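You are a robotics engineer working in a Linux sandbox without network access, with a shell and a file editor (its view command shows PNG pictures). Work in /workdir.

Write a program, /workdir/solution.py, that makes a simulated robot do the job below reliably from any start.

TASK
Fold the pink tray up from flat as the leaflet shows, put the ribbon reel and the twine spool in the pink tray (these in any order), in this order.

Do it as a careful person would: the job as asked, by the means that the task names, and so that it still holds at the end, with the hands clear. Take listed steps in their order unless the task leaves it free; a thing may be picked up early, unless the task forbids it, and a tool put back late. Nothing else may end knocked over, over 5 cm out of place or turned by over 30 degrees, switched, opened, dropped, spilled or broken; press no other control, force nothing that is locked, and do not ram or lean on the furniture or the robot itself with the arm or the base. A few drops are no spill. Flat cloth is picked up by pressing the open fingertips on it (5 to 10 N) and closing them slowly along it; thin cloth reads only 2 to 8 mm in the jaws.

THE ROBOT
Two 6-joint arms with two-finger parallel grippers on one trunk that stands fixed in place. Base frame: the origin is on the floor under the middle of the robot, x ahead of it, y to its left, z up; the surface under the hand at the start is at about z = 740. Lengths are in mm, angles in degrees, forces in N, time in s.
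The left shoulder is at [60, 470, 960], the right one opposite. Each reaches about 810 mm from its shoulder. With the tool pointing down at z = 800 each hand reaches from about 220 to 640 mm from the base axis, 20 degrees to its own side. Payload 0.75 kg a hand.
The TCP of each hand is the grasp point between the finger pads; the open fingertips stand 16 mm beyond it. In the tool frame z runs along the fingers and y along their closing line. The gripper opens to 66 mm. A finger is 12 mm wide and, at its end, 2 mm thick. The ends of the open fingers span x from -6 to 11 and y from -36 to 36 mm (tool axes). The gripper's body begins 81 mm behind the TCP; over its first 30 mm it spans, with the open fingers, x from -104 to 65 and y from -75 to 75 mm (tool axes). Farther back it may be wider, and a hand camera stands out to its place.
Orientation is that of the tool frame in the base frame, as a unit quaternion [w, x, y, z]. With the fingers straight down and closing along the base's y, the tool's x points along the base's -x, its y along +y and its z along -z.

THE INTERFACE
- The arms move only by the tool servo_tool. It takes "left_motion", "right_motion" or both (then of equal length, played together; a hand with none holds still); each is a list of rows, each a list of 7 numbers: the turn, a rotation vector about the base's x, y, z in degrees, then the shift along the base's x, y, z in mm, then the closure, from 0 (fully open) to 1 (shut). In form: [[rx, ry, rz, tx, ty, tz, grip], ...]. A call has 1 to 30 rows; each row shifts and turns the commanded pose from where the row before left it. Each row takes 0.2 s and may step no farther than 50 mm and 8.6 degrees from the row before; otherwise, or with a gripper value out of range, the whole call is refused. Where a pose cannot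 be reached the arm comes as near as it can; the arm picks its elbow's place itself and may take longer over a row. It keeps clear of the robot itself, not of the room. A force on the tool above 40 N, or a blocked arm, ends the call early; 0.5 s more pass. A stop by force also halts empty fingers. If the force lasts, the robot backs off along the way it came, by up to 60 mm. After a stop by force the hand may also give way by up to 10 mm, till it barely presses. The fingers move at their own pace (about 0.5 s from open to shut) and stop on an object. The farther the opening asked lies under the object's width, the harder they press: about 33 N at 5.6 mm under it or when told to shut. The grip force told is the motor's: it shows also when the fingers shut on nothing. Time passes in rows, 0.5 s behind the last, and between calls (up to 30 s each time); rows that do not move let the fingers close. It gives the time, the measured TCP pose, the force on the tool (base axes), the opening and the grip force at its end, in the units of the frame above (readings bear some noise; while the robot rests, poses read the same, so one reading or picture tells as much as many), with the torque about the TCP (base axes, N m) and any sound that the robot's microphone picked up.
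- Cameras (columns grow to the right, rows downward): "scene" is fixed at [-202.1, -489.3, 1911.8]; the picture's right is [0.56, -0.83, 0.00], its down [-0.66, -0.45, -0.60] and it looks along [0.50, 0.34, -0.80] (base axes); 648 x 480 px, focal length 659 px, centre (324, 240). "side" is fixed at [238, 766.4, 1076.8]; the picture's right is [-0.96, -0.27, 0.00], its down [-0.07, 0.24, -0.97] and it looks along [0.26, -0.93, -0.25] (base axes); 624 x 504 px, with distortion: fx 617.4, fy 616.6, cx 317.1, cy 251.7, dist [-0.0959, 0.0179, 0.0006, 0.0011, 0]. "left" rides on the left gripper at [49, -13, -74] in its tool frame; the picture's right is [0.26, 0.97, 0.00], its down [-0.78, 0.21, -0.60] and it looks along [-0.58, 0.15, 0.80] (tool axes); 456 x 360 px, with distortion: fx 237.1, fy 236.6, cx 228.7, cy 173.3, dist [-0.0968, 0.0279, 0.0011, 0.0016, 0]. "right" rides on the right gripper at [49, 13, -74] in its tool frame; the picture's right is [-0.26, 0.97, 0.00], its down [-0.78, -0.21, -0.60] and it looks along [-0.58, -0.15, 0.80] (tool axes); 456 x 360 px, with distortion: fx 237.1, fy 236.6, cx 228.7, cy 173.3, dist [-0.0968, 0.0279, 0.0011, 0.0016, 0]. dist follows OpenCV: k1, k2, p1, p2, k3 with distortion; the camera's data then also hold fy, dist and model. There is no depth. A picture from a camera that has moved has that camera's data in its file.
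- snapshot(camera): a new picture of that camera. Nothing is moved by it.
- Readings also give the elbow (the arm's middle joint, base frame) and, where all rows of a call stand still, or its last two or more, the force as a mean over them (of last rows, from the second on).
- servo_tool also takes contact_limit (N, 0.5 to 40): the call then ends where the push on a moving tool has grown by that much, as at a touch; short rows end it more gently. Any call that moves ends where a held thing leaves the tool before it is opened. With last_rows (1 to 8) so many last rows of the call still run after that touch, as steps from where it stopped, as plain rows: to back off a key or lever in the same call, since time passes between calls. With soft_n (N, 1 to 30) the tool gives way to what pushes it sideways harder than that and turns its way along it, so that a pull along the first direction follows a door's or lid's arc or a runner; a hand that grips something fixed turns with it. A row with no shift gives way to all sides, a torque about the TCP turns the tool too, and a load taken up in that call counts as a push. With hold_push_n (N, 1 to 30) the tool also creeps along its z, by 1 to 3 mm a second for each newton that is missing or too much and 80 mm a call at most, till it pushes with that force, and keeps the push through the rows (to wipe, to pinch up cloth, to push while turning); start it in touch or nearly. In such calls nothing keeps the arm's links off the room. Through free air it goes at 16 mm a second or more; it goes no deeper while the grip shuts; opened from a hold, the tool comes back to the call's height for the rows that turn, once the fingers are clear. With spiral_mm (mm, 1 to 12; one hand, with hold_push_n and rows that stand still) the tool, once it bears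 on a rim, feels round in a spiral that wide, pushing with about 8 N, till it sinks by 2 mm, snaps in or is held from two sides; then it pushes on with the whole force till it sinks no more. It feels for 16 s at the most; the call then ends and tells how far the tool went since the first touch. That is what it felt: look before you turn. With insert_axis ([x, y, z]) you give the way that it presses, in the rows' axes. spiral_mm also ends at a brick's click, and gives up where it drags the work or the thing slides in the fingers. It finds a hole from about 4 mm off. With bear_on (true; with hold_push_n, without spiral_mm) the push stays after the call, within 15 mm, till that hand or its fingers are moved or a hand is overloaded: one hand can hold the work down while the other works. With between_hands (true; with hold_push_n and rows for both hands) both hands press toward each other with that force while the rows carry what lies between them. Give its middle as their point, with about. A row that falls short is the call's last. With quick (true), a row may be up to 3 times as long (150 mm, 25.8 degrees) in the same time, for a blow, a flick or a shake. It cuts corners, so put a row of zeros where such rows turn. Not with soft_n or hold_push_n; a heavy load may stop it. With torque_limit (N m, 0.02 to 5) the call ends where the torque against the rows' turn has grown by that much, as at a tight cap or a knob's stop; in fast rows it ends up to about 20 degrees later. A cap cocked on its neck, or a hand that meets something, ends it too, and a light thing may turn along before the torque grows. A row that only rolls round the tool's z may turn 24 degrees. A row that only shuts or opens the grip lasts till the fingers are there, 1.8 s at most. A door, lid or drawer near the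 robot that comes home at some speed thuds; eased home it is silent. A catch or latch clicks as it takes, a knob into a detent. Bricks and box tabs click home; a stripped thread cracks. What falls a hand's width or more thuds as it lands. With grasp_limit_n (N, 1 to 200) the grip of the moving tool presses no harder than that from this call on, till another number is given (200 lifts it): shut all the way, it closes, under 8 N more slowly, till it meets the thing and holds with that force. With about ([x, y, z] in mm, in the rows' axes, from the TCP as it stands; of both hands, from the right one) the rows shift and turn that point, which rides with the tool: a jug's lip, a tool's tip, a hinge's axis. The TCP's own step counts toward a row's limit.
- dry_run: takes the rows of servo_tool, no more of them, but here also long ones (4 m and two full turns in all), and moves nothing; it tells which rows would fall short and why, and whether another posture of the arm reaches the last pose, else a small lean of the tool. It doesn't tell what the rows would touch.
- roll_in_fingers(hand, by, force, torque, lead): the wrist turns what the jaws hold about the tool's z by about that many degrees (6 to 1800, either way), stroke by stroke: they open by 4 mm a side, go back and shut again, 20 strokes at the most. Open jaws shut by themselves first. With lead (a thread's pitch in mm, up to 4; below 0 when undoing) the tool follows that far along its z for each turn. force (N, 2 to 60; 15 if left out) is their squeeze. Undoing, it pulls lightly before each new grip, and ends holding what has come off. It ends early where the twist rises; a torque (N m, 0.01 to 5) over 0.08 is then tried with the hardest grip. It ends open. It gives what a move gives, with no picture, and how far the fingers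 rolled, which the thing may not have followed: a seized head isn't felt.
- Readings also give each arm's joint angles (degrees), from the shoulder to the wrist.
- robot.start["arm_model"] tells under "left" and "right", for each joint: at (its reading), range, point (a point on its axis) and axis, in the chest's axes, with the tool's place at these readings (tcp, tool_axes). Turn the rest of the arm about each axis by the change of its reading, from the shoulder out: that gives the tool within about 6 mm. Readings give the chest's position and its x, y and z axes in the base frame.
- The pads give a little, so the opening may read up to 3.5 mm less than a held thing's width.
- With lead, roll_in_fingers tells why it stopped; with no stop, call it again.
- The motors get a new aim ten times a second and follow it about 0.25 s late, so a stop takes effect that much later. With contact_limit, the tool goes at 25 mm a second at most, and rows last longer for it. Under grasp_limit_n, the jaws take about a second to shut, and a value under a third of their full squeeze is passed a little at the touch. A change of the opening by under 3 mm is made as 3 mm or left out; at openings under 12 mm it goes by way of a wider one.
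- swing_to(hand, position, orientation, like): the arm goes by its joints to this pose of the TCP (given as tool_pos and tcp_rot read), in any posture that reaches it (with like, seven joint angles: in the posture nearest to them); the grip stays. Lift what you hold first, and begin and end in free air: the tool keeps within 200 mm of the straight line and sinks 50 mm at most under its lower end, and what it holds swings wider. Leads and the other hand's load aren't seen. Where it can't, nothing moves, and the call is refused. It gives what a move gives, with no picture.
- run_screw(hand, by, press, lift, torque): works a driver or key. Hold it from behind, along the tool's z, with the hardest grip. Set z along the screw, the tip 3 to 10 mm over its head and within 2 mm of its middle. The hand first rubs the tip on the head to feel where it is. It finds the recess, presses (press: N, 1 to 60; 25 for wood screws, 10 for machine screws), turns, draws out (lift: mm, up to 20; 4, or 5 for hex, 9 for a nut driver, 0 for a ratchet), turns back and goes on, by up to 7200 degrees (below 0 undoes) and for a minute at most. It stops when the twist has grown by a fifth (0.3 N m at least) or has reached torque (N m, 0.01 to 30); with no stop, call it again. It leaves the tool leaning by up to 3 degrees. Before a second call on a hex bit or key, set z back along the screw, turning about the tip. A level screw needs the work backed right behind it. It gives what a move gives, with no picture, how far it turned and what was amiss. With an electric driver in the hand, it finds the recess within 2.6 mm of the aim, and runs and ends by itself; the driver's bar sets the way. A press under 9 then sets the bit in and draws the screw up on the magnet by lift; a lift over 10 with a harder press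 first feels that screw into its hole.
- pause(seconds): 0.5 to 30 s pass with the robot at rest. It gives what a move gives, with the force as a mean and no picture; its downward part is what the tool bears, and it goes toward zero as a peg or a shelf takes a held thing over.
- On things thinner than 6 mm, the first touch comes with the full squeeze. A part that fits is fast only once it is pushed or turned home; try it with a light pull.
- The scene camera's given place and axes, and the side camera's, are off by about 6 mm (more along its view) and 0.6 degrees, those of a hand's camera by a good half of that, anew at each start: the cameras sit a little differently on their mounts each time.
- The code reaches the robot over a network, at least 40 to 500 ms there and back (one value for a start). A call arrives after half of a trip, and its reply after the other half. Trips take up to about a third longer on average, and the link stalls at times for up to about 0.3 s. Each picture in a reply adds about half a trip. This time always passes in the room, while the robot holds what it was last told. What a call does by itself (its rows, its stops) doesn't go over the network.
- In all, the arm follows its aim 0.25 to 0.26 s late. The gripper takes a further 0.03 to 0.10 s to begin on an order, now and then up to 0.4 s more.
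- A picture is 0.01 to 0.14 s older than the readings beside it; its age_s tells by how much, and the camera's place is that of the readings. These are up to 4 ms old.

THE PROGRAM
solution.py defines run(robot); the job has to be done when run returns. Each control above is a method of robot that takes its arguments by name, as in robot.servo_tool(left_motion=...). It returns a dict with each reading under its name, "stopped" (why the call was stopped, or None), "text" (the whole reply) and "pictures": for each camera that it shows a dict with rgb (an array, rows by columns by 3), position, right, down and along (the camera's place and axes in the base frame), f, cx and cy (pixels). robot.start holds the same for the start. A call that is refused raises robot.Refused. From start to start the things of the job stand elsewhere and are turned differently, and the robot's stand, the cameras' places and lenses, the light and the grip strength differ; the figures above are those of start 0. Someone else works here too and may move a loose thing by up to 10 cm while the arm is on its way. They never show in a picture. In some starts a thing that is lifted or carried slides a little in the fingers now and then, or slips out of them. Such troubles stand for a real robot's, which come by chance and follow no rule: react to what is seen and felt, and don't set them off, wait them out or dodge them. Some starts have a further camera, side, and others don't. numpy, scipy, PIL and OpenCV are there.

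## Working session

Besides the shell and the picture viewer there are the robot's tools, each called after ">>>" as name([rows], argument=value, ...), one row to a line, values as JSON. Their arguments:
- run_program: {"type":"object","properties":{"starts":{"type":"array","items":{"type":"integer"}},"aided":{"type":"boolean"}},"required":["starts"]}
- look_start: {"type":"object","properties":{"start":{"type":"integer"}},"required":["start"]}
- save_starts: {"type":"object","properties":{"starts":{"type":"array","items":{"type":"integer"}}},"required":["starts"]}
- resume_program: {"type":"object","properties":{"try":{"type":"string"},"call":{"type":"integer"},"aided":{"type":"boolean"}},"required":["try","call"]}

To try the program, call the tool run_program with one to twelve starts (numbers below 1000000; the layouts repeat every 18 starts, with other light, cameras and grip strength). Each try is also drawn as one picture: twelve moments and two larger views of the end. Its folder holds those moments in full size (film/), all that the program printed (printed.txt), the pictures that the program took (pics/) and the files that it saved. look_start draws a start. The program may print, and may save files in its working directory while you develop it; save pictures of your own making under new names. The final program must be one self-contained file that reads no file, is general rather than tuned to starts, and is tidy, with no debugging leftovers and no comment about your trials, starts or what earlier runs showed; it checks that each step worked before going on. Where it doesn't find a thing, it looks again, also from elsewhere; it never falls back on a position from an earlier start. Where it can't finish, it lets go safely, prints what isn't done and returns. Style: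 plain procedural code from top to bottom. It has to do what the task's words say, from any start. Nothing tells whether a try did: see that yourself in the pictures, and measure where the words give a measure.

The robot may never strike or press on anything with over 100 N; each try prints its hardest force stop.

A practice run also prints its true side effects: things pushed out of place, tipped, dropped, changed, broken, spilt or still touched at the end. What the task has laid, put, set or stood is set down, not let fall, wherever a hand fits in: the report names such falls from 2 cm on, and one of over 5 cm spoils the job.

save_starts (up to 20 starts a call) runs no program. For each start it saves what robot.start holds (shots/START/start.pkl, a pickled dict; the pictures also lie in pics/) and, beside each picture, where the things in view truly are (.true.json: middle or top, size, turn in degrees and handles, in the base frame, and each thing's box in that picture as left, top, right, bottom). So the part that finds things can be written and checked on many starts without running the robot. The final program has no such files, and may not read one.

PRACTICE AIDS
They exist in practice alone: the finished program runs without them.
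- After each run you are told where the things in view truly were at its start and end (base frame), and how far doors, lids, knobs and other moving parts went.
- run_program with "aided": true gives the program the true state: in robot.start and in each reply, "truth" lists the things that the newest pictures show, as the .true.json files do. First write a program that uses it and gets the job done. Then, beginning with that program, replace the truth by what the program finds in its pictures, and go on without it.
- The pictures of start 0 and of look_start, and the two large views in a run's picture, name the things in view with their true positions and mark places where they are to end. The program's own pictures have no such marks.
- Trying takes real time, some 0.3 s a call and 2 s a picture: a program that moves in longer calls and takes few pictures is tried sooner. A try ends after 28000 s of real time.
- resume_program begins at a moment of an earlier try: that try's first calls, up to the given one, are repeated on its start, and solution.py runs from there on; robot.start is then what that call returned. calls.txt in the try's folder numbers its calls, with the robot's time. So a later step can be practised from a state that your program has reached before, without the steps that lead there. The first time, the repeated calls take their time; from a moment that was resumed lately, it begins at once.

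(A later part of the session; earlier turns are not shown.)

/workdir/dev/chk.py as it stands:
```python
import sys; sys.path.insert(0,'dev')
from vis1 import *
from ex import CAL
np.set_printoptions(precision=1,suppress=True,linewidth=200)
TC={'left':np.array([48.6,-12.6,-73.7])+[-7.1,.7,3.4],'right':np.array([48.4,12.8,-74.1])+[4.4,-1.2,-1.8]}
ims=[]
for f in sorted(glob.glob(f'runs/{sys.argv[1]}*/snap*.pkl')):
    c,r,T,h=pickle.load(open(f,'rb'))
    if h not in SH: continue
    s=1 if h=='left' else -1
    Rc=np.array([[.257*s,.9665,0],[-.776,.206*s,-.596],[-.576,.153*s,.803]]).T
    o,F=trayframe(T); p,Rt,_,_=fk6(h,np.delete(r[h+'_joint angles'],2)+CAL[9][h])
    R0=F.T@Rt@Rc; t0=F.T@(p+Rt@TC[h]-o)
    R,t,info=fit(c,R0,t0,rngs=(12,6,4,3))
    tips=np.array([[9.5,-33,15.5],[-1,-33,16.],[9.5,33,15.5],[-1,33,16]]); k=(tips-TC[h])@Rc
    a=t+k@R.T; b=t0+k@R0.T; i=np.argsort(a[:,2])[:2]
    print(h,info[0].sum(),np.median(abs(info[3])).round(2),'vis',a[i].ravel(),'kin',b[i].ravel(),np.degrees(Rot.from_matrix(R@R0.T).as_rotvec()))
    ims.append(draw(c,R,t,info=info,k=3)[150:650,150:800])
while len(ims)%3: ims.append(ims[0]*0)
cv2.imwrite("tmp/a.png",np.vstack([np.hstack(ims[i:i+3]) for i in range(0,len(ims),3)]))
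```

>>> run_program(starts=[9], aided=true)

```text
start 9: the program ran to its end; ended at 62 s after 61 calls; force stops 0; side effects: ct box is still touched; picture: runs/009_start9/film.png
truly, at the start (base frame, mm): pink tray middle [352.0, 71.0, 741.0], turned -97.0 degrees; ribbon reel middle [463.0, 372.0, 750.0], turned -128.0 degrees; pink tray inside top [356.0, 70.0, 743.0], turned -97.0 degrees; twine spool middle [458.0, -329.0, 755.0], turned 75.0 degrees; pink tray right inner wall middle [326.0, -129.0, 741.0], turned to 0.0 degrees (shut 90.0, open 0.0); pink tray right wall top middle [330.0, -97.0, 741.0], turned to 0.0 degrees (shut 90.0, open 0.0); pink tray right outer wall middle [334.0, -65.0, 741.0], turned to 0.0 degrees (shut 90.0, open 0.0); pink tray right back ear middle [428.0, -75.0, 741.0], turned to 0.0 degrees (shut 90.0, open 0.0); pink tray right front ear middle [241.0, -50.0, 741.0], turned to 0.0 degrees (shut 90.0, open 0.0); pink tray left outer wall middle [370.0, 207.0, 741.0], turned to 0.0 degrees (shut 90.0, open 0.0); pink tray left front ear middle [276.0, 217.0, 741.0], turned to 0.0 degrees (shut 90.0, open 0.0); pink tray front wall middle [257.0, 83.0, 741.0], turned to 0.0 degrees (shut 90.0, open 0.0); pink tray back wall middle [447.0, 59.0, 741.0], turned to 0.0 degrees (shut 90.0, open 0.0); pink tray left wall top middle [374.0, 239.0, 741.0], turned to 0.0 degrees (shut 90.0, open 0.0); pink tray left inner wall middle [378.0, 271.0, 741.0], turned to 0.0 degrees (shut 90.0, open 0.0); pink tray left back ear middle [463.0, 192.0, 741.0], turned to 0.0 degrees (shut 90.0, open 0.0)
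truly, at the end (base frame, mm): pink tray middle [354.0, 70.0, 741.0], turned -97.0 degrees; ribbon reel middle [463.0, 372.0, 750.0], turned -128.0 degrees; pink tray inside top [358.0, 69.0, 743.0], turned -97.0 degrees; twine spool middle [458.0, -329.0, 755.0], turned 75.0 degrees; pink tray right inner wall middle [328.0, -130.0, 744.0], turned to 1.3 degrees (shut 90.0, open 0.0); pink tray left outer wall middle [371.0, 206.0, 742.0], turned to 0.0 degrees (shut 90.0, open 0.0); pink tray right wall top middle [332.0, -99.0, 742.0], turned to 1.2 degrees (shut 90.0, open 0.0); pink tray left wall top middle [376.0, 238.0, 742.0], turned to -0.0 degrees (shut 90.0, open 0.0); pink tray front wall middle [259.0, 82.0, 742.0], turned to 0.0 degrees (shut 90.0, open 0.0); pink tray left front ear middle [278.0, 215.0, 742.0], turned to 0.0 degrees (shut 90.0, open 0.0); pink tray back wall middle [449.0, 57.0, 742.0], turned to 0.0 degrees (shut 90.0, open 0.0); pink tray right outer wall middle [336.0, -67.0, 742.0], turned to 0.6 degrees (shut 90.0, open 0.0); pink tray left back ear middle [465.0, 191.0, 742.0], turned to 0.0 degrees (shut 90.0, open 0.0); pink tray left inner wall middle [380.0, 270.0, 742.0], turned to -0.0 degrees (shut 90.0, open 0.0); pink tray right back ear middle [430.0, -76.0, 742.0], turned to 0.0 degrees (shut 90.0, open 0.0); pink tray right front ear middle [243.0, -52.0, 742.0], turned to 0.0 degrees (shut 90.0, open 0.0)
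truly, parts that move: pink tray right inner wall turns from 90 (shut) to 0 (open) degrees: 0 at the start, 0 to 7.1 on the way, 1.3 at the end; pink tray right wall top turns from 90 (shut) to 0 (open) degrees: 0 at the start, -0.1 to 7.4 on the way, 1.2 at the end; pink tray right outer wall turns from 90 (shut) to 0 (open) degrees: 0 at the start, 0 to 3.3 on the way, 0.6 at the end; pink tray right back ear turns from 90 (shut) to 0 (open) degrees: 0 at the start, 0 to 0 on the way, 0 at the end; pink tray right front ear turns from 90 (shut) to 0 (open) degrees: 0 at the start, 0 to 0 on the way, 0 at the end; pink tray left outer wall turns from 90 (shut) to 0 (open) degrees: 0 at the start, 0 to 0 on the way, 0 at the end; pink tray left front ear turns from 90 (shut) to 0 (open) degrees: 0 at the start, 0 to 0 on the way, 0 at the end; pink tray front wall turns from 90 (shut) to 0 (open) degrees: 0 at the start, 0 to 0 on the way, 0 at the end
.1] F[-1. -9. -5.] g66.0
back t=28.5 tray 353,70,741 y-97 t0 
 |l tip[-2.8 61.2 5.4] e[-1.6 0.3 7.6] r[0.2 0.2 -0. ] F[-8. 7. 23.] g0.0
 |r tip[-5.9 -247.6 35.1] e[-4.4 -3. -11.7] r[1.4 0.9 0.4] F[3. 6. -5.] g66.0
swing right [ 43.  20. 118.  37.  27.  20.] [ 46.  22. 118.  29.  26.  24.]
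landed t=37.4 tray 353,70,741 y-97 t0 |r tip[-2.6 -237.3 3.4] e[-2.3 -3. -3. ] r[0.6 0.4 0.2] F[-3. -5. 8.] g65.7
in t=38.3 tray 353,70,741 y-97 t0 |r tip[-2.6 -236.8 3.4] e[-2.2 -6.4 -4.1] r[0.8 0.4 0.4] F[-4. -9. 8.] g66.0
in t=39.2 tray 353,70,741 y-97 t0 |r tip[-2.7 -237. 3.4] e[-2.1 -10.5 -5.3] r[1.1 0.6 0.7] F[-5. -10. 9.] g66.0
in t=40.1 tray 353,70,741 y-97 t0 |r tip[-1.4 -231.8 3.6] e[-0.9 -9.2 -6.1] r[1.1 0.5 0.6] F[-4. -8. 6.] g66.0
in t=41.0 tray 353,70,741 y-97 t0 |r tip[-1. -231.4 3.9] e[-0.2 -12.8 -6.9] r[1.4 0.7 0.9] F[-6. -12. 7.] g66.0
in t=41.9 tray 353,70,741 y-97 t0 |r tip[-0.9 -231.3 3.8] e[0.1 -16.5 -8.2] r[1.8 0.9 1.3] F[-8. -18. 12.] g66.0
up t=43.6 tray 353,70,741 y-97 t0 Ri=2 Ro=3 Rt=3 |r tip[-1.1 -230. 14.5] e[0.1 -16.9 -19.9] r[2.5 1.3 1.5] F[3. -6. -5.] g66.0
up t=45.2 tray 353,70,741 y-97 t0 Ri=7 Ro=3 Rt=7 |r tip[-0.7 -228.1 24.8] e[0.6 -18.9 -21.7] r[2.7 1.6 1.6] F[0. -8. -5.] g66.0
back t=46.3 tray 353,70,741 y-97 t0 
 |l tip[-2.5 61. 5.4] e[-1.3 0.1 7.6] r[0.1 0.1 0.1] F[-7. 5. 23.] g0.0
 |r tip[-5.6 -249.6 33.4] e[-5.2 -1. -12.3] r[1.1 1. 0.2] F[4. 7. -3.] g66.0
swing right [ 37.  19. 127.  83.  28. -30.] [ 40.  21. 127.  76.  26. -27.]
landed t=54.4 tray 354,70,741 y-97 t0 |r tip[-4.1 -238.2 3.9] e[-3.8 -3.8 -4.7] r[0.8 0.4 0.3] F[-3. -4. 6.] g65.7
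in t=55.3 tray 354,70,741 y-97 t0 |r tip[-2.6 -237.2 4.8] e[-2.1 -6.6 -4.9] r[0.9 0.4 0.7] F[-3. -4. 2.] g66.0
in t=56.1 tray 354,70,741 y-97 t0 |r tip[-3.2 -232.1 5.9] e[-2.8 -5.5 -4.8] r[0.9 0.5 0.4] F[-3. -4. 2.] g66.0
in t=57.0 tray 354,70,741 y-97 t0 |r tip[-3.2 -231.2 5.3] e[-2.5 -8.5 -6.5] r[1.2 0.7 0.8] F[-5. -9. 5.] g66.0
in t=57.9 tray 354,70,741 y-97 t0 |r tip[-2.3 -230.9 5.6] e[-1.4 -12.1 -7.2] r[1.4 0.6 1.2] F[-6. -15. 8.] g66.0
up t=59.7 tray 354,70,741 y-97 t0 Ri=1 Ro=1 Rt=1 |r tip[-4.8 -225.4 20.3] e[-3.9 -8.3 -14.7] r[1.7 1.1 1. ] F[-0. -0. -5.] g66.0
up t=61.2 tray 354,70,741 y-97 t0 Ri=1 Ro=1 Rt=1 |r tip[-3.9 -221. 32.5] e[-3.2 -8.1 -14.4] r[1.7 0.9 0.7] F[1. -1. -6.] g66.0
back t=62.4 tray 354,70,741 y-97 t0 Ri=1 Ro=1 Rt=1
 |l tip[-2.6 60.2 5.8] e[-0.5 -0.6 8. ] r[-0. -0.1 0.1] F[-6. 5. 22.] g0.0
 |r tip[-3.7 -253.3 37.8] e[-3. -0.7 -9. ] r[1.1 0.7 0.9] F[3. 5. -4.] g66.0
```

```bash
cd /workdir; cut -c1-200 runs/009*/printed.txt | head -12;  python3 dev/chk.py 009
```

```text
swing left [ 47.  29.  98.   3.  49. -32.] [ 46.  30.  97.   6.  52. -30.]
landed t=9.5 tray 352,71,741 y-97 t0 |l tip[-2.2 61.5 5.7] e[-2.2 1.4 7.9] r[0.1 0.4 0. ] F[-8. 5. 25.] g0.0
swing right [ 49.  25. 107.   9.  40.  49.] [ 51.  26. 107.   2.  40.  52.]
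landed t=18.7 tray 353,70,741 y-97 t0 |r tip[-3.5 -236.3 3.4] e[-2.3 -1.9 -2.9] r[0.6 0.2 0.2] F[-1. -0. 7.] g66.0
in t=19.6 tray 353,70,741 y-97 t0 |r tip[-3.8 -236.4 3.4] e[-2.6 -6. -4. ] r[0.8 0.4 0.1] F[-3. -7. 5.] g66.0
in t=20.5 tray 353,70,741 y-97 t0 |r tip[-3.1 -236.4 3.8] e[-1.7 -9.8 -5. ] r[1.3 0.8 0.3] F[-5. -10. 8.] g66.0
in t=21.4 tray 353,70,741 y-97 t0 |r tip[-2.1 -231.1 4.1] e[-0.8 -8.5 -5.6] r[1.2 0.7 0.1] F[-3. -6. 3.] g66.0
in t=22.3 tray 353,70,741 y-97 t0 |r tip[-2.2 -231.1 3.7] e[-0.7 -12.4 -7.2] r[1.6 1. 0.5] F[-3. -11. 4.] g66.0
in t=23.2 tray 353,70,741 y-97 t0 |r tip[-1.9 -230.5 3.8] e[-0.2 -15.6 -8.5] r[2.1 1.3 0.8] F[-4. -13. 4.] g66.0
in t=24.1 tray 353,70,741 y-97 t0 |r tip[-1.6 -230.3 3.5] e[0.4 -19.3 -10.1] r[2.7 1.6 0.9] F[-6. -17. 9.] g66.0
up t=25.9 tray 353,70,741 y-97 t0 Ri=2 Ro=3 Rt=2 |r tip[-2.1 -229.6 13.1] e[-0.2 -20.3 -22.9] r[3.4 1.7 0.9] F[1. -7. -6.] g66.0
up t=27.4 tray 353,70,741 y-97 t0 Ri=7 Ro=3 Rt=7 |r tip[-2.5 -227.9 24.4] e[-0.4 -22.4 -23.9] r[3.9 1.9 1.1] F[-1. -9. -5.] g66.0
right 36 0.08 vis [   4.3 -229.1    2.1   -6.1 -229.2    3. ] kin [   5.1 -230.1    3.4   -5.4 -230.1    4.2] [0.3 0.2 0.3]
right 39 0.42 vis [   4.  -229.7    1.1   -6.5 -229.9    1.6] kin [   4.6 -229.5   13.    -5.9 -229.5   13.8] [ 5.9 -1.9  0.8]
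right 41 0.07 vis [   4.6 -229.7    2.5   -5.9 -229.9    3.3] kin [   4.7 -230.7    3.9   -5.8 -230.8    4.6] [0.5 0.3 0.5]
right 43 0.6 vis [   4.6 -229.9    3.6   -5.9 -230.1    4.3] kin [   4.4 -229.4   14.6   -6.1 -229.5   15.3] [ 5.2 -0.6  0.4]
right 84 0.06 vis [   3.4 -229.7    4.3   -7.  -230.1    5. ] kin [   4.1 -230.     5.8   -6.3 -230.3    6.4] [0.4 0.5 0.5]
right 84 0.16 vis [   2.1 -224.7   20.2   -8.3 -225.2   21. ] kin [   2.  -224.5   20.5   -8.4 -224.9   21.1] [0.5 0.7 0.6]
```

```bash
cd /workdir; ls; ls runs; cat dev/kin.py; cat dev/ex.py; cat solution.py
```

```text
dev
pics
runs
shots
solution.py
start0
tmp
002_start0
003_start12
004_start12
005_start9
006_start9
007_start9
008_start9
009_start9
import numpy as np
from scipy.spatial.transform import Rotation as Rot
def rot(axis,deg):
    a=np.array(axis,float); return Rot.from_rotvec(a/np.linalg.norm(a)*np.radians(deg)).as_matrix()
def qmat(q): return Rot.from_quat([q[1],q[2],q[3],q[0]]).as_matrix()
def matq(R):
    q=Rot.from_matrix(R).as_quat(); return [float(q[3]),float(q[0]),float(q[1]),float(q[2])]
def unit(v): v=np.array(v,float); return v/np.linalg.norm(v)
def fk(model,q,chest=np.array([0,0,960.])):
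    R=np.eye(3); t=np.zeros(3); pts=[]
    for a,p,at,qi in zip(model['axis'],model['point'],model['at'],q):
        pts.append(R@np.array(p)+t+chest)
        if np.linalg.norm(a)<.5: continue
        r=rot(a,qi-at); p=np.array(p)
        t=R@(p-r@p)+t; R=R@r
    return R@np.array(model['tcp'])+t+chest, R@np.array(model['tool_axes']).T, pts
SH={'left':np.array([60,470,960.]),'right':np.array([60,-470,960.])}
L1=np.hypot(59.5,300); A1=np.degrees(np.arctan2(59.5,300)); L2=300.; L3=199.7
def Ry(d): return rot([0,1,0],d)
def Rz(d): return rot([0,0,1],d)
def wrap(a): return (a+180)%360-180
def ik(hand,p,R):
    """both wrist branches, elbow up, in reading convention (6 joints)"""
    w=np.array(p)-L3*R[:,2]-SH[hand]
    q1=np.degrees(np.arctan2(w[1],w[0])); r=np.hypot(w[0],w[1]); d=np.hypot(r,w[2])
    if d>L1+L2-.01: return []
    ph=np.degrees(np.arctan2(r,w[2]))
    a=np.degrees(np.arccos((L1*L1+d*d-L2*L2)/(2*L1*d))); b=np.degrees(np.arccos((L2*L2+d*d-L1*L1)/(2*L2*d)))
    q2=ph-a-A1; q3=ph+b-q2
    M=(Rz(q1)@Ry(q2+q3)).T@R
    out=[]
    for s in (1,-1):
        q5=s*np.degrees(np.arccos(np.clip(M[2,2],-1,1)))
        q4=np.degrees(np.arctan2(s*M[1,2],s*M[0,2])); q6=np.degrees(np.arctan2(s*M[2,1],-s*M[2,0]))
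        g=-1 if hand=='left' else 1
        out.append(np.array([g*q1,q2,q3,g*q4,q5,g*q6]))
    return out
def tool(heading,tilt,roll=0):
    return Rz(heading)@Ry(180-tilt)@Rz(roll)
def fk6(hand,q):
    """q in reading convention; returns p,R, joint points, joint axes"""
    g=-1 if hand=='left' else 1
    R=np.eye(3); p=SH[hand].copy(); pts=[]; ax=[]
    for a,d,qi in zip(([0,0,g],[0,1,0],[0,1,0],[0,0,g],[0,1,0],[0,0,g]),([0,0,0],[59.5,0,300],[0,0,200],[0,0,100],[0,0,104.7],[0,0,95]),q):
        pts.append(p); ax.append(R@a); R=R@rot(a,qi); p=p+R@d
    return p,R,np.array(pts),np.array(ax)
def gravity(hand,q):
    p,R,pts,ax=fk6(hand,q)
    com=[(pts[1]+pts[2])/2+.2*(pts[2]-pts[1]),(pts[2]+pts[3])/2,(pts[3]+pts[4])/2,pts[4]+.6*(pts[5]-pts[4]),p+R@[-20,0,-105]]
    m=[.8,.79,.32,.41,.9]
    return np.array([sum(ax[j]@np.cross(com[k]-pts[j],[0,0,-9.81*m[k]]) for k in range(max(j-1,0),5)) for j in range(6)])/1000
import numpy as np, pickle, json, cv2, os, re
from kin import *
np.set_printoptions(precision=1,suppress=True,linewidth=200)
H=('left','right')
class S: pass
CAL={9:{'left':np.array([2.01,-0.86,1.39,-2.83,-3.27,-1.21]),'right':np.array([-2.39,-0.96,0.46,6.35,1.11,-2.37])}}
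def joints(h): return np.delete(S.r[h+'_joint angles'],2)
def true(h): return fk6(h,joints(h)+S.cal[h])[:2]
def init(rb,cal):
    S.rb=rb; S.r=rb.start; S.n=0; S.cal=CAL[cal]; S.truth={}; upd(S.r); S.F=None
    S.q={h:joints(h)+S.cal[h] for h in H}
    S.p={h:true(h)[0] for h in H}; S.R={h:true(h)[1] for h in H}
    S.g={h:(0. if S.r[h+'_finger_gap']>60 else 1.) for h in H}
def save(n='state'):
    pickle.dump((S.p,S.R,S.g,S.q,S.truth),open(n+'.pkl','wb'))
def load(run,n='state'):
    import glob
    S.p,S.R,S.g,S.q,S.truth=pickle.load(open(glob.glob(f'/workdir/runs/{run}*/{n}.pkl')[0],'rb')); upd(S.r)
def upd(r):
    for t in r.get('truth',[]): S.truth[t['name'].replace('pink tray ','')]=t
    if 'left_tool_pos' in r: S.r=r
def frame():
    t=S.truth['pink tray']; a=t['yaw']; a=a if a>0 else a+180
    c=np.array(t['centre'][:2]+[740.]); F=Rz(a-90)   # local y: along the tray, to the left; local x: away
    return c,F,a-90
def W(x,y,z): c,F,_=frame(); return c+F@np.array([x,y,z],float)
def Lc(p): c,F,_=frame(); return F.T@(np.array(p)-c)
def T(hd,tilt,roll=0): return tool(frame()[2]+hd,tilt,roll)
def angles():
    o={}
    for n,t in S.truth.items():
        if 'now' not in t: continue
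        k=n.split()
        flip=S.truth['pink tray']['yaw']<0
        sd={'right':'L','left':'R'} if not flip else {'right':'R','left':'L'}
        fb={'front':'f','back':'n'} if not flip else {'front':'n','back':'f'}
        if k[1]=='wall' and k[0] in fb: o[fb[k[0]]]=t['now']
        elif k[-1]=='ear': o['e'+sd[k[0]]+fb[k[1]]]=t['now']
        else: o[sd[k[0]]+{'outer':'o','wall':'t','inner':'i'}[k[1]]]=t['now']
    return o
TIP={'left':np.array([0,0,16.]),'right':np.array([0,0,16.])}
def st(tag='',hands=H):
    a=angles(); t=S.truth['pink tray']
    s=f"{tag} t={S.r['clock']} tray {t['centre'][0]:.0f},{t['centre'][1]:.0f},{t['centre'][2]:.0f} y{t['yaw']:.0f} t{t['tilt']} "+' '.join(f'{k}={a[k]:.0f}' for k in sorted(a) if abs(a[k])>=.6)
    for h in hands:
        p,R=true(h); F=frame()[1]
        s+=('\n    ' if len(hands)>1 else '')+f" |{h[0]} tip{Lc(p+R@TIP[h])} e{F.T@(p-S.p[h])} r{np.degrees(Rot.from_matrix(R@S.R[h].T).as_rotvec())@R} F{(np.array(S.r[h+'_contact_force'])@F).round()} g{S.r[h+'_finger_gap']}"
    if S.r.get('stopped'): s+=' STOP '+S.r['stopped'][:70]
    for k in S.r:
        if 'sound' in k or 'hear' in k: s+=f' {k}: {S.r[k]}'
    print(re.sub(r'\[ +','[',re.sub(r' +',' ',s)))
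def snap(*cams):
    out=[]
    for c in cams:
        r=S.rb.snapshot(camera=c); upd(r); out.append(r['pictures'][c])
        S.n+=1; pickle.dump((r['pictures'][c],S.r,S.truth,c),open(f'snap{S.n:03d}_{c}.pkl','wb'))
    return out
LO=np.array([-175,-104,2,-175,-105,-175]); HI=np.array([175,70,178,175,126,175])
def near(h,p,R,q0):
    s=ik(h,p,R)
    if not s: raise ValueError(f'{h} cannot reach {p}')
    s=[q0+wrap(q-q0) for q in s]
    return min(s,key=lambda q:np.abs(q-q0).sum()+1000*((q<LO)|(q>HI)).sum())
def cmd(h,q): return fk6(h,q-S.cal[h])[:2]
def swing(h,p,R,branch=None):
    q=min(ik(h,p,R),key=lambda q:abs(q[3])+.3*abs(q[5])+1000*((q<LO)|(q>HI)).sum()) if branch is None else ik(h,p,R)[branch]
    pc,Rc=cmd(h,q)
    upd(S.rb.swing_to(hand=h,position=[float(x) for x in pc],orientation=matq(Rc),like=[float(x) for x in np.insert(q-S.cal[h],2,0)])); S.p[h]=np.array(p,float); S.R[h]=R; S.q[h]=q
    print('swing',h,q.round(),joints(h).round())
def at(h,p,R=None,g=None):
    R=S.R[h] if R is None else R
    return (np.array(p)-R@TIP[h],R,g)
def go(left=None,right=None,step=25,turn=7,**kw):
    """each: list of (p,R,g) waypoints (None keeps); same count for both hands"""
    ways={h:w for h,w in (('left',left),('right',right)) if w is not None}
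    ways={h:([w] if isinstance(w,tuple) else w) for h,w in ways.items()}
    cur={h:(S.p[h],S.R[h],S.g[h]) for h in ways}; poses={h:[cur[h]] for h in ways}
    for i in range(len(next(iter(ways.values())))):
        tg={h:tuple(cur[h][k] if (k>=len(ways[h][i]) or ways[h][i][k] is None) else ways[h][i][k] for k in range(3)) for h in ways}
        rv={h:Rot.from_matrix(tg[h][1]@cur[h][1].T).as_rotvec() for h in ways}
        n=max(1,int(np.ceil(max(max(np.linalg.norm(tg[h][0]-cur[h][0])/step,np.degrees(np.linalg.norm(rv[h]))/turn) for h in ways)-1e-6)))
        for h in ways:
            for k in range(1,n+1): poses[h].append((cur[h][0]+(tg[h][0]-cur[h][0])*k/n,Rot.from_rotvec(rv[h]*k/n).as_matrix()@cur[h][1],tg[h][2]))
        cur=tg
    Q={}
    for h,P in poses.items():
        Q[h]=[S.q[h]]
        for p,R,g in P[1:]: Q[h].append(near(h,p,R,Q[h][-1]))
        j=np.abs(np.diff(Q[h],axis=0)).max()
        if j>25 or (np.array(Q[h])<LO).any() or (np.array(Q[h])>HI).any(): print('WARN joints',h,j,np.min(Q[h],0),np.max(Q[h],0))
    C={h:[cmd(h,q) for q in Q[h]] for h in Q}
    N=len(next(iter(poses.values())))-1
    for a in range(0,N,30):
        b=min(N,a+30)
        rows={h+'_motion':[[float(x) for x in np.r_[np.degrees(Rot.from_matrix(P[k+1][1]@P[k][1].T).as_rotvec()),P[k+1][0]-P[k][0],poses[h][k+1][2]].round(4)] for k in range(a,b)] for h,P in C.items()}
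        r=S.rb.servo_tool(**rows,**kw); upd(r)
        if r['stopped']:
            m=re.search(r'row (\d+)',r['stopped']); k=a+int(m.group(1)) if m else b
            for h,P in poses.items():
                d=P[k][0]-P[k-1][0]; d=d/max(np.linalg.norm(d),1e-9)
                S.p[h]=P[k][0]+d*(d@(true(h)[0]-P[k][0])); S.R[h]=P[k][1]; S.g[h]=P[k][2]; S.q[h]=near(h,S.p[h],S.R[h],Q[h][k])
            return False
        for h,P in poses.items(): S.p[h],S.R[h],S.g[h]=P[b]; S.q[h]=Q[h][b]
    return True
def rel(h,d,g=None): return (S.p[h]+frame()[1]@np.array(d,float),None,g)
def low(R,gap=66): return np.array([0,(gap/2+.5)*(1 if R[2,1]<0 else -1),16.])
def tipnow(h): p,R=true(h); return p+R@TIP[h]
def tipcmd(h): return S.p[h]+S.R[h]@TIP[h]
def land(h,press,stepmm=2.5,maxd=30):
    """lower in steps until the tip stops following; then press so many mm beyond"""
    for k in range(int(maxd/stepmm)):
        z=tipnow(h)[2]; f=S.r[h+'_contact_force'][2]
        go(**{h:[rel(h,[0,0,-stepmm])]*2}); dz=z-tipnow(h)[2]
        if dz<stepmm*.4 and S.r[h+'_contact_force'][2]>6: break
    go(**{h:rel(h,[0,0,-(press-(stepmm-dz))])}); st('landed',[h])
def frm(y,z):
    """tool frame from closing axis y and approach z, in the tray's axes"""
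    z=unit(z); y=unit(np.array(y)-z*(np.array(y)@z)); return frame()[1]@np.array([np.cross(y,z),y,z]).T
import sys; sys.path.insert(0,'/workdir/dev')
from ex import *
def run(robot):
    init(robot,9)
    swing('left',*at('left',W(0,60,60),T(-70,5))[:2]); go(left=(None,None,1.))
    go(left=at('left',W(0,60,16))); land('left',10)
    h='right'
    for tilt in (10,25,40):
        R=T(90,tilt,90); TIP[h]=low(R)+[4,0,0]
        swing(h,*at(h,W(0,-236,50),R)[:2]); go(right=at(h,W(0,-234,16))); land(h,0)
        for k in range(6):
            go(right=rel(h,[0,4,1])); st('in',[h])
            if (np.array(S.r[h+'_contact_force'])@frame()[1])[1]<-14: break
        snap(h)
        go(right=rel(h,[0,2,22]),step=6); st('up',[h])
        snap(h)
        go(right=rel(h,[0,4,12]),step=6); st('up',[h])
        go(right=rel(h,[0,-40,0])); st('back')
    save()
```

```bash
cd /workdir; cat dev/vis0.py dev/vis1.py dev/m.py dev/chk.py; ls dev tmp shots/9 shots/9/pics
```

```text
import numpy as np, cv2, pickle, json, glob
from kin import *
def camR(c):
    M=np.array([c['right'],c['down'],c['along']],float).T
    u,_,v=np.linalg.svd(M); return u@v
def proj(c,P,R=None,t=None):
    R=camR(c) if R is None else R; t=np.array(c['position']) if t is None else t
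    q=(np.asarray(P,float)-t)@R; x=q[...,0]/q[...,2]; y=q[...,1]/q[...,2]
    if 'dist' in c:
        k1,k2,p1,p2,k3=c['dist']; r=x*x+y*y; s=1+r*(k1+r*(k2+r*k3))
        x,y=x*s+2*p1*x*y+p2*(r+2*x*x),y*s+p1*(r+2*y*y)+2*p2*x*y
    return np.stack([c['f']*x+c['cx'],c.get('fy',c['f'])*y+c['cy']],-1)
def truth(i):
    T={}
    for f in glob.glob(f'/workdir/shots/{i}/pics/*.true.json'):
        for t in json.load(open(f))['things']: T[t['name']]=t
    return T
def start(i): return pickle.load(open(f'/workdir/shots/{i}/start.pkl','rb'))
from vis0 import *
from scipy.optimize import least_squares
from scipy import ndimage as ndi
G0=dict(wv=125.,eu=105.,ev=122.9,c1u=142.7,c1v=120.5,e2=168.1,c2v=107.,iv0=64.1,iv1=61.,iu=230.1,su0=99.9,su1=104.5,sv0=21.4,sv1=48.9,e3=72.)
def segs(g):
    # one quadrant (v=x, u=y); pink lies on the left of each run
    q=[((g['wv'],0),(g['wv'],g['eu']-2)),((g['ev'],g['eu']+2),(g['c1v'],g['c1u'])),((g['c1v'],g['c1u']),(g['c2v'],g['e2'])),((g['c2v'],g['e2']),(g['e3']+2,g['e2'])),
       ((g['iv0'],172),(g['iv1'],g['iu'])),((g['iv1'],g['iu']),(50,g['iu'])),((20,g['iu']),(0,g['iu'])),
       ((g['sv0'],g['su0']),(g['sv0'],g['su1'])),((g['sv0'],g['su1']),(g['sv1'],g['su1'])),((g['sv1'],g['su1']),(g['sv1'],g['su0'])),((g['sv1'],g['su0']),(g['sv0'],g['su0']))]
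    return q
NP=[14,6,5,6,9,2,3,1,4,1,4]
def edgepts(g):
    P=[];N=[]
    for (a,b),n in zip(segs(g),NP):
        a=np.array(a);b=np.array(b);d=unit(b-a)
        for s in (np.arange(n)+.5)/n:
            for m in ((1,1),(1,-1),(-1,1),(-1,-1)):
                P.append([*((a+(b-a)*s)*m),3]); N.append([*(np.array([d[1],-d[0]])*m),0])
    return np.array(P),np.array(N)
def pinkness(rgb):
    f=rgb.astype(np.float32); s=f.sum(2)
    r=np.log((f[...,0]+4)/(f[...,1]+4))
    b=(s>300)
    k=np.percentile(r[b],20) if b.sum()>500 else 0
    p=f[...,0]-np.exp(k)*f[...,1]
    dark=cv2.morphologyEx((f.max(2)<95).astype(np.uint8),cv2.MORPH_OPEN,np.ones((7,7),np.uint8))
    return p,cv2.dilate(dark,np.ones((5,5),np.uint8))
def measure(c,pk,R,t,P,N,rng):
    p,dark=pk
    a=proj(c,P,R,t); tan=proj(c,P+np.cross([0,0,1],N),R,t)-a; tan/=np.linalg.norm(tan,axis=1)[:,None]
    n=np.stack([tan[:,1],-tan[:,0]],1); n*=np.sign(((proj(c,P+N,R,t)-a)*n).sum(1))[:,None]
    q=(P-t)@R
    ok=(q[:,2]>20)&(np.hypot(q[:,0],q[:,1])<1.5*q[:,2])&(a[:,0]>4)&(a[:,1]>4)&(a[:,0]<p.shape[1]-4)&(a[:,1]<p.shape[0]-4)
    s=np.arange(-rng-2,rng+2.01,.5)
    X=a[:,None]+n[:,None]*s[None,:,None]-.5
    v=sum(ndi.map_coordinates(p,[X[...,1]+k*tan[:,None,1],X[...,0]+k*tan[:,None,0]],order=1,mode='nearest') for k in (-1,0,1))/3
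    dk=ndi.map_coordinates(dark,[X[...,1],X[...,0]],order=0,mode='constant',cval=1)
    g=-ndi.gaussian_filter1d(v,1.5,axis=1,order=1)*2
    g[dk>0]=0; g[:,:3]=0; g[:,-3:]=0
    i=np.argmax(g*(1-.3*np.abs(s)/(rng+2)),1).clip(1,len(s)-2); r=np.arange(len(i))
    y0,y1,y2=g[r,i-1],g[r,i],g[r,i+1]
    d=s[i]+.5*np.clip(.5*(y0-y2)/np.minimum(y0-2*y1+y2,-1e-6),-1,1)
    ok&=(y1>4)&(y0>0)&(y2>0)
    return ok,a+n*d[:,None],n
def fit(c,R,t,g=G0,rngs=(30,20,12,6,4,3),pk=None):
    pk=pk or pinkness(c['rgb']); P,N=edgepts(g); R0,t0=R,t
    x=np.zeros(6); piv=t0+R0[:,2]*100
    def pose(x):
        r=Rot.from_rotvec(x[:3]*np.pi/180).as_matrix(); return r@R0,piv+r@(t0-piv)+x[3:]
    for rng in rngs:
        ok,m,n=measure(c,pk,*pose(x),P,N,rng)
        def f(x): return np.r_[((proj(c,P[ok],*pose(x))-m[ok])*n[ok]).sum(1),x[:3]/4*rng/8,x[3:]/10*rng/8]
        x=least_squares(f,x,loss='cauchy',f_scale=rng/6).x
    e=f(x)[:-6]
    return *pose(x),(ok,m,n,e)
def draw(c,R,t,g=G0,info=None,k=2):
    im=cv2.resize(c['rgb'][...,::-1],None,fx=k,fy=k,interpolation=cv2.INTER_CUBIC); P,N=edgepts(g)
    for a in proj(c,P[((P-t)@R)[:,2]>30],R,t):
        if np.abs(a).max()<2000: cv2.circle(im,tuple((a*k).astype(int)),1,(255,0,0),-1)
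    if info:
        for a in info[1][info[0]]: cv2.circle(im,tuple((a*k).astype(int)),1,(0,255,0),-1)
    return im
def trayframe(T):
    P=np.array([T[n]['centre'][:2] for n in T if 'pivot' in T[n]]); 
    u=np.array([T[n]['centre'][:2] for n in T if n.endswith('inner wall')]); u=unit(u[0]-u[1]); u*=np.sign(u[1])
    return np.r_[P.mean(0),740.],np.array([[u[1],u[0],0],[-u[0],u[1],0],[0,0,1]])
#!/usr/bin/env python3
"""montage: m.py run cols scale name[:x0,y0,x1,y1] ..."""
import sys,cv2,glob,numpy as np
run=glob.glob(f'/workdir/runs/{sys.argv[1]}*')[0]; cols=int(sys.argv[2]); w=int(sys.argv[3]); ims=[]
for a in sys.argv[4:]:
    n,*crop=a.split(':')
    for f in sorted(glob.glob(f'{run}/pics/{n}.png') or glob.glob(f'{run}/{n}.png') or glob.glob(f'{run}/{n}.jpg')):
        im=cv2.imread(f)
        if crop:
            x0,y0,x1,y1=map(int,crop[0].split(',')); im=im[y0:y1,x0:x1]
        s=min(w/im.shape[1],w*.79/im.shape[0])
        im=cv2.resize(im,None,fx=s,fy=s,interpolation=cv2.INTER_CUBIC if s>1 else cv2.INTER_AREA)
        c=np.zeros((int(w*.79)+1,w+1,3),np.uint8); c[:im.shape[0],:im.shape[1]]=im
        cv2.putText(c,f.split('/')[-1][:-4],(4,16),0,.55,(0,255,255),1); ims.append(c)
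while len(ims)%cols: ims.append(ims[0]*0)
cv2.imwrite('/workdir/tmp/a.png',np.vstack([np.hstack(ims[i:i+cols]) for i in range(0,len(ims),cols)]))
import sys; sys.path.insert(0,'dev')
from vis1 import *
from ex import CAL
np.set_printoptions(precision=1,suppress=True,linewidth=200)
TC={'left':np.array([48.6,-12.6,-73.7])+[-7.1,.7,3.4],'right':np.array([48.4,12.8,-74.1])+[4.4,-1.2,-1.8]}
ims=[]
for f in sorted(glob.glob(f'runs/{sys.argv[1]}*/snap*.pkl')):
    c,r,T,h=pickle.load(open(f,'rb'))
    if h not in SH: continue
    s=1 if h=='left' else -1
    Rc=np.array([[.257*s,.9665,0],[-.776,.206*s,-.596],[-.576,.153*s,.803]]).T
    o,F=trayframe(T); p,Rt,_,_=fk6(h,np.delete(r[h+'_joint angles'],2)+CAL[9][h])
    R0=F.T@Rt@Rc; t0=F.T@(p+Rt@TC[h]-o)
    R,t,info=fit(c,R0,t0,rngs=(12,6,4,3))
    tips=np.array([[9.5,-33,15.5],[-1,-33,16.],[9.5,33,15.5],[-1,33,16]]); k=(tips-TC[h])@Rc
    a=t+k@R.T; b=t0+k@R0.T; i=np.argsort(a[:,2])[:2]
    print(h,info[0].sum(),np.median(abs(info[3])).round(2),'vis',a[i].ravel(),'kin',b[i].ravel(),np.degrees(Rot.from_matrix(R@R0.T).as_rotvec()))
    ims.append(draw(c,R,t,info=info,k=3)[150:650,150:800])
while len(ims)%3: ims.append(ims[0]*0)
cv2.imwrite("tmp/a.png",np.vstack([np.hstack(ims[i:i+3]) for i in range(0,len(ims),3)]))
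dev:
__pycache__
chk.py
ex.py
kin.py
m.py
vis0.py
vis1.py

shots/9:
pics
start.pkl

shots/9/pics:
000_left.json
000_left.png
000_left.true.json
000_right.json
000_right.png
000_right.true.json
000_scene.json
000_scene.png
000_scene.true.json
000_side.json
000_side.png
000_side.true.json

tmp:
a.png
blank.png
leaf.png
r.py
sc0.png
sc1.png
sc2.png
```

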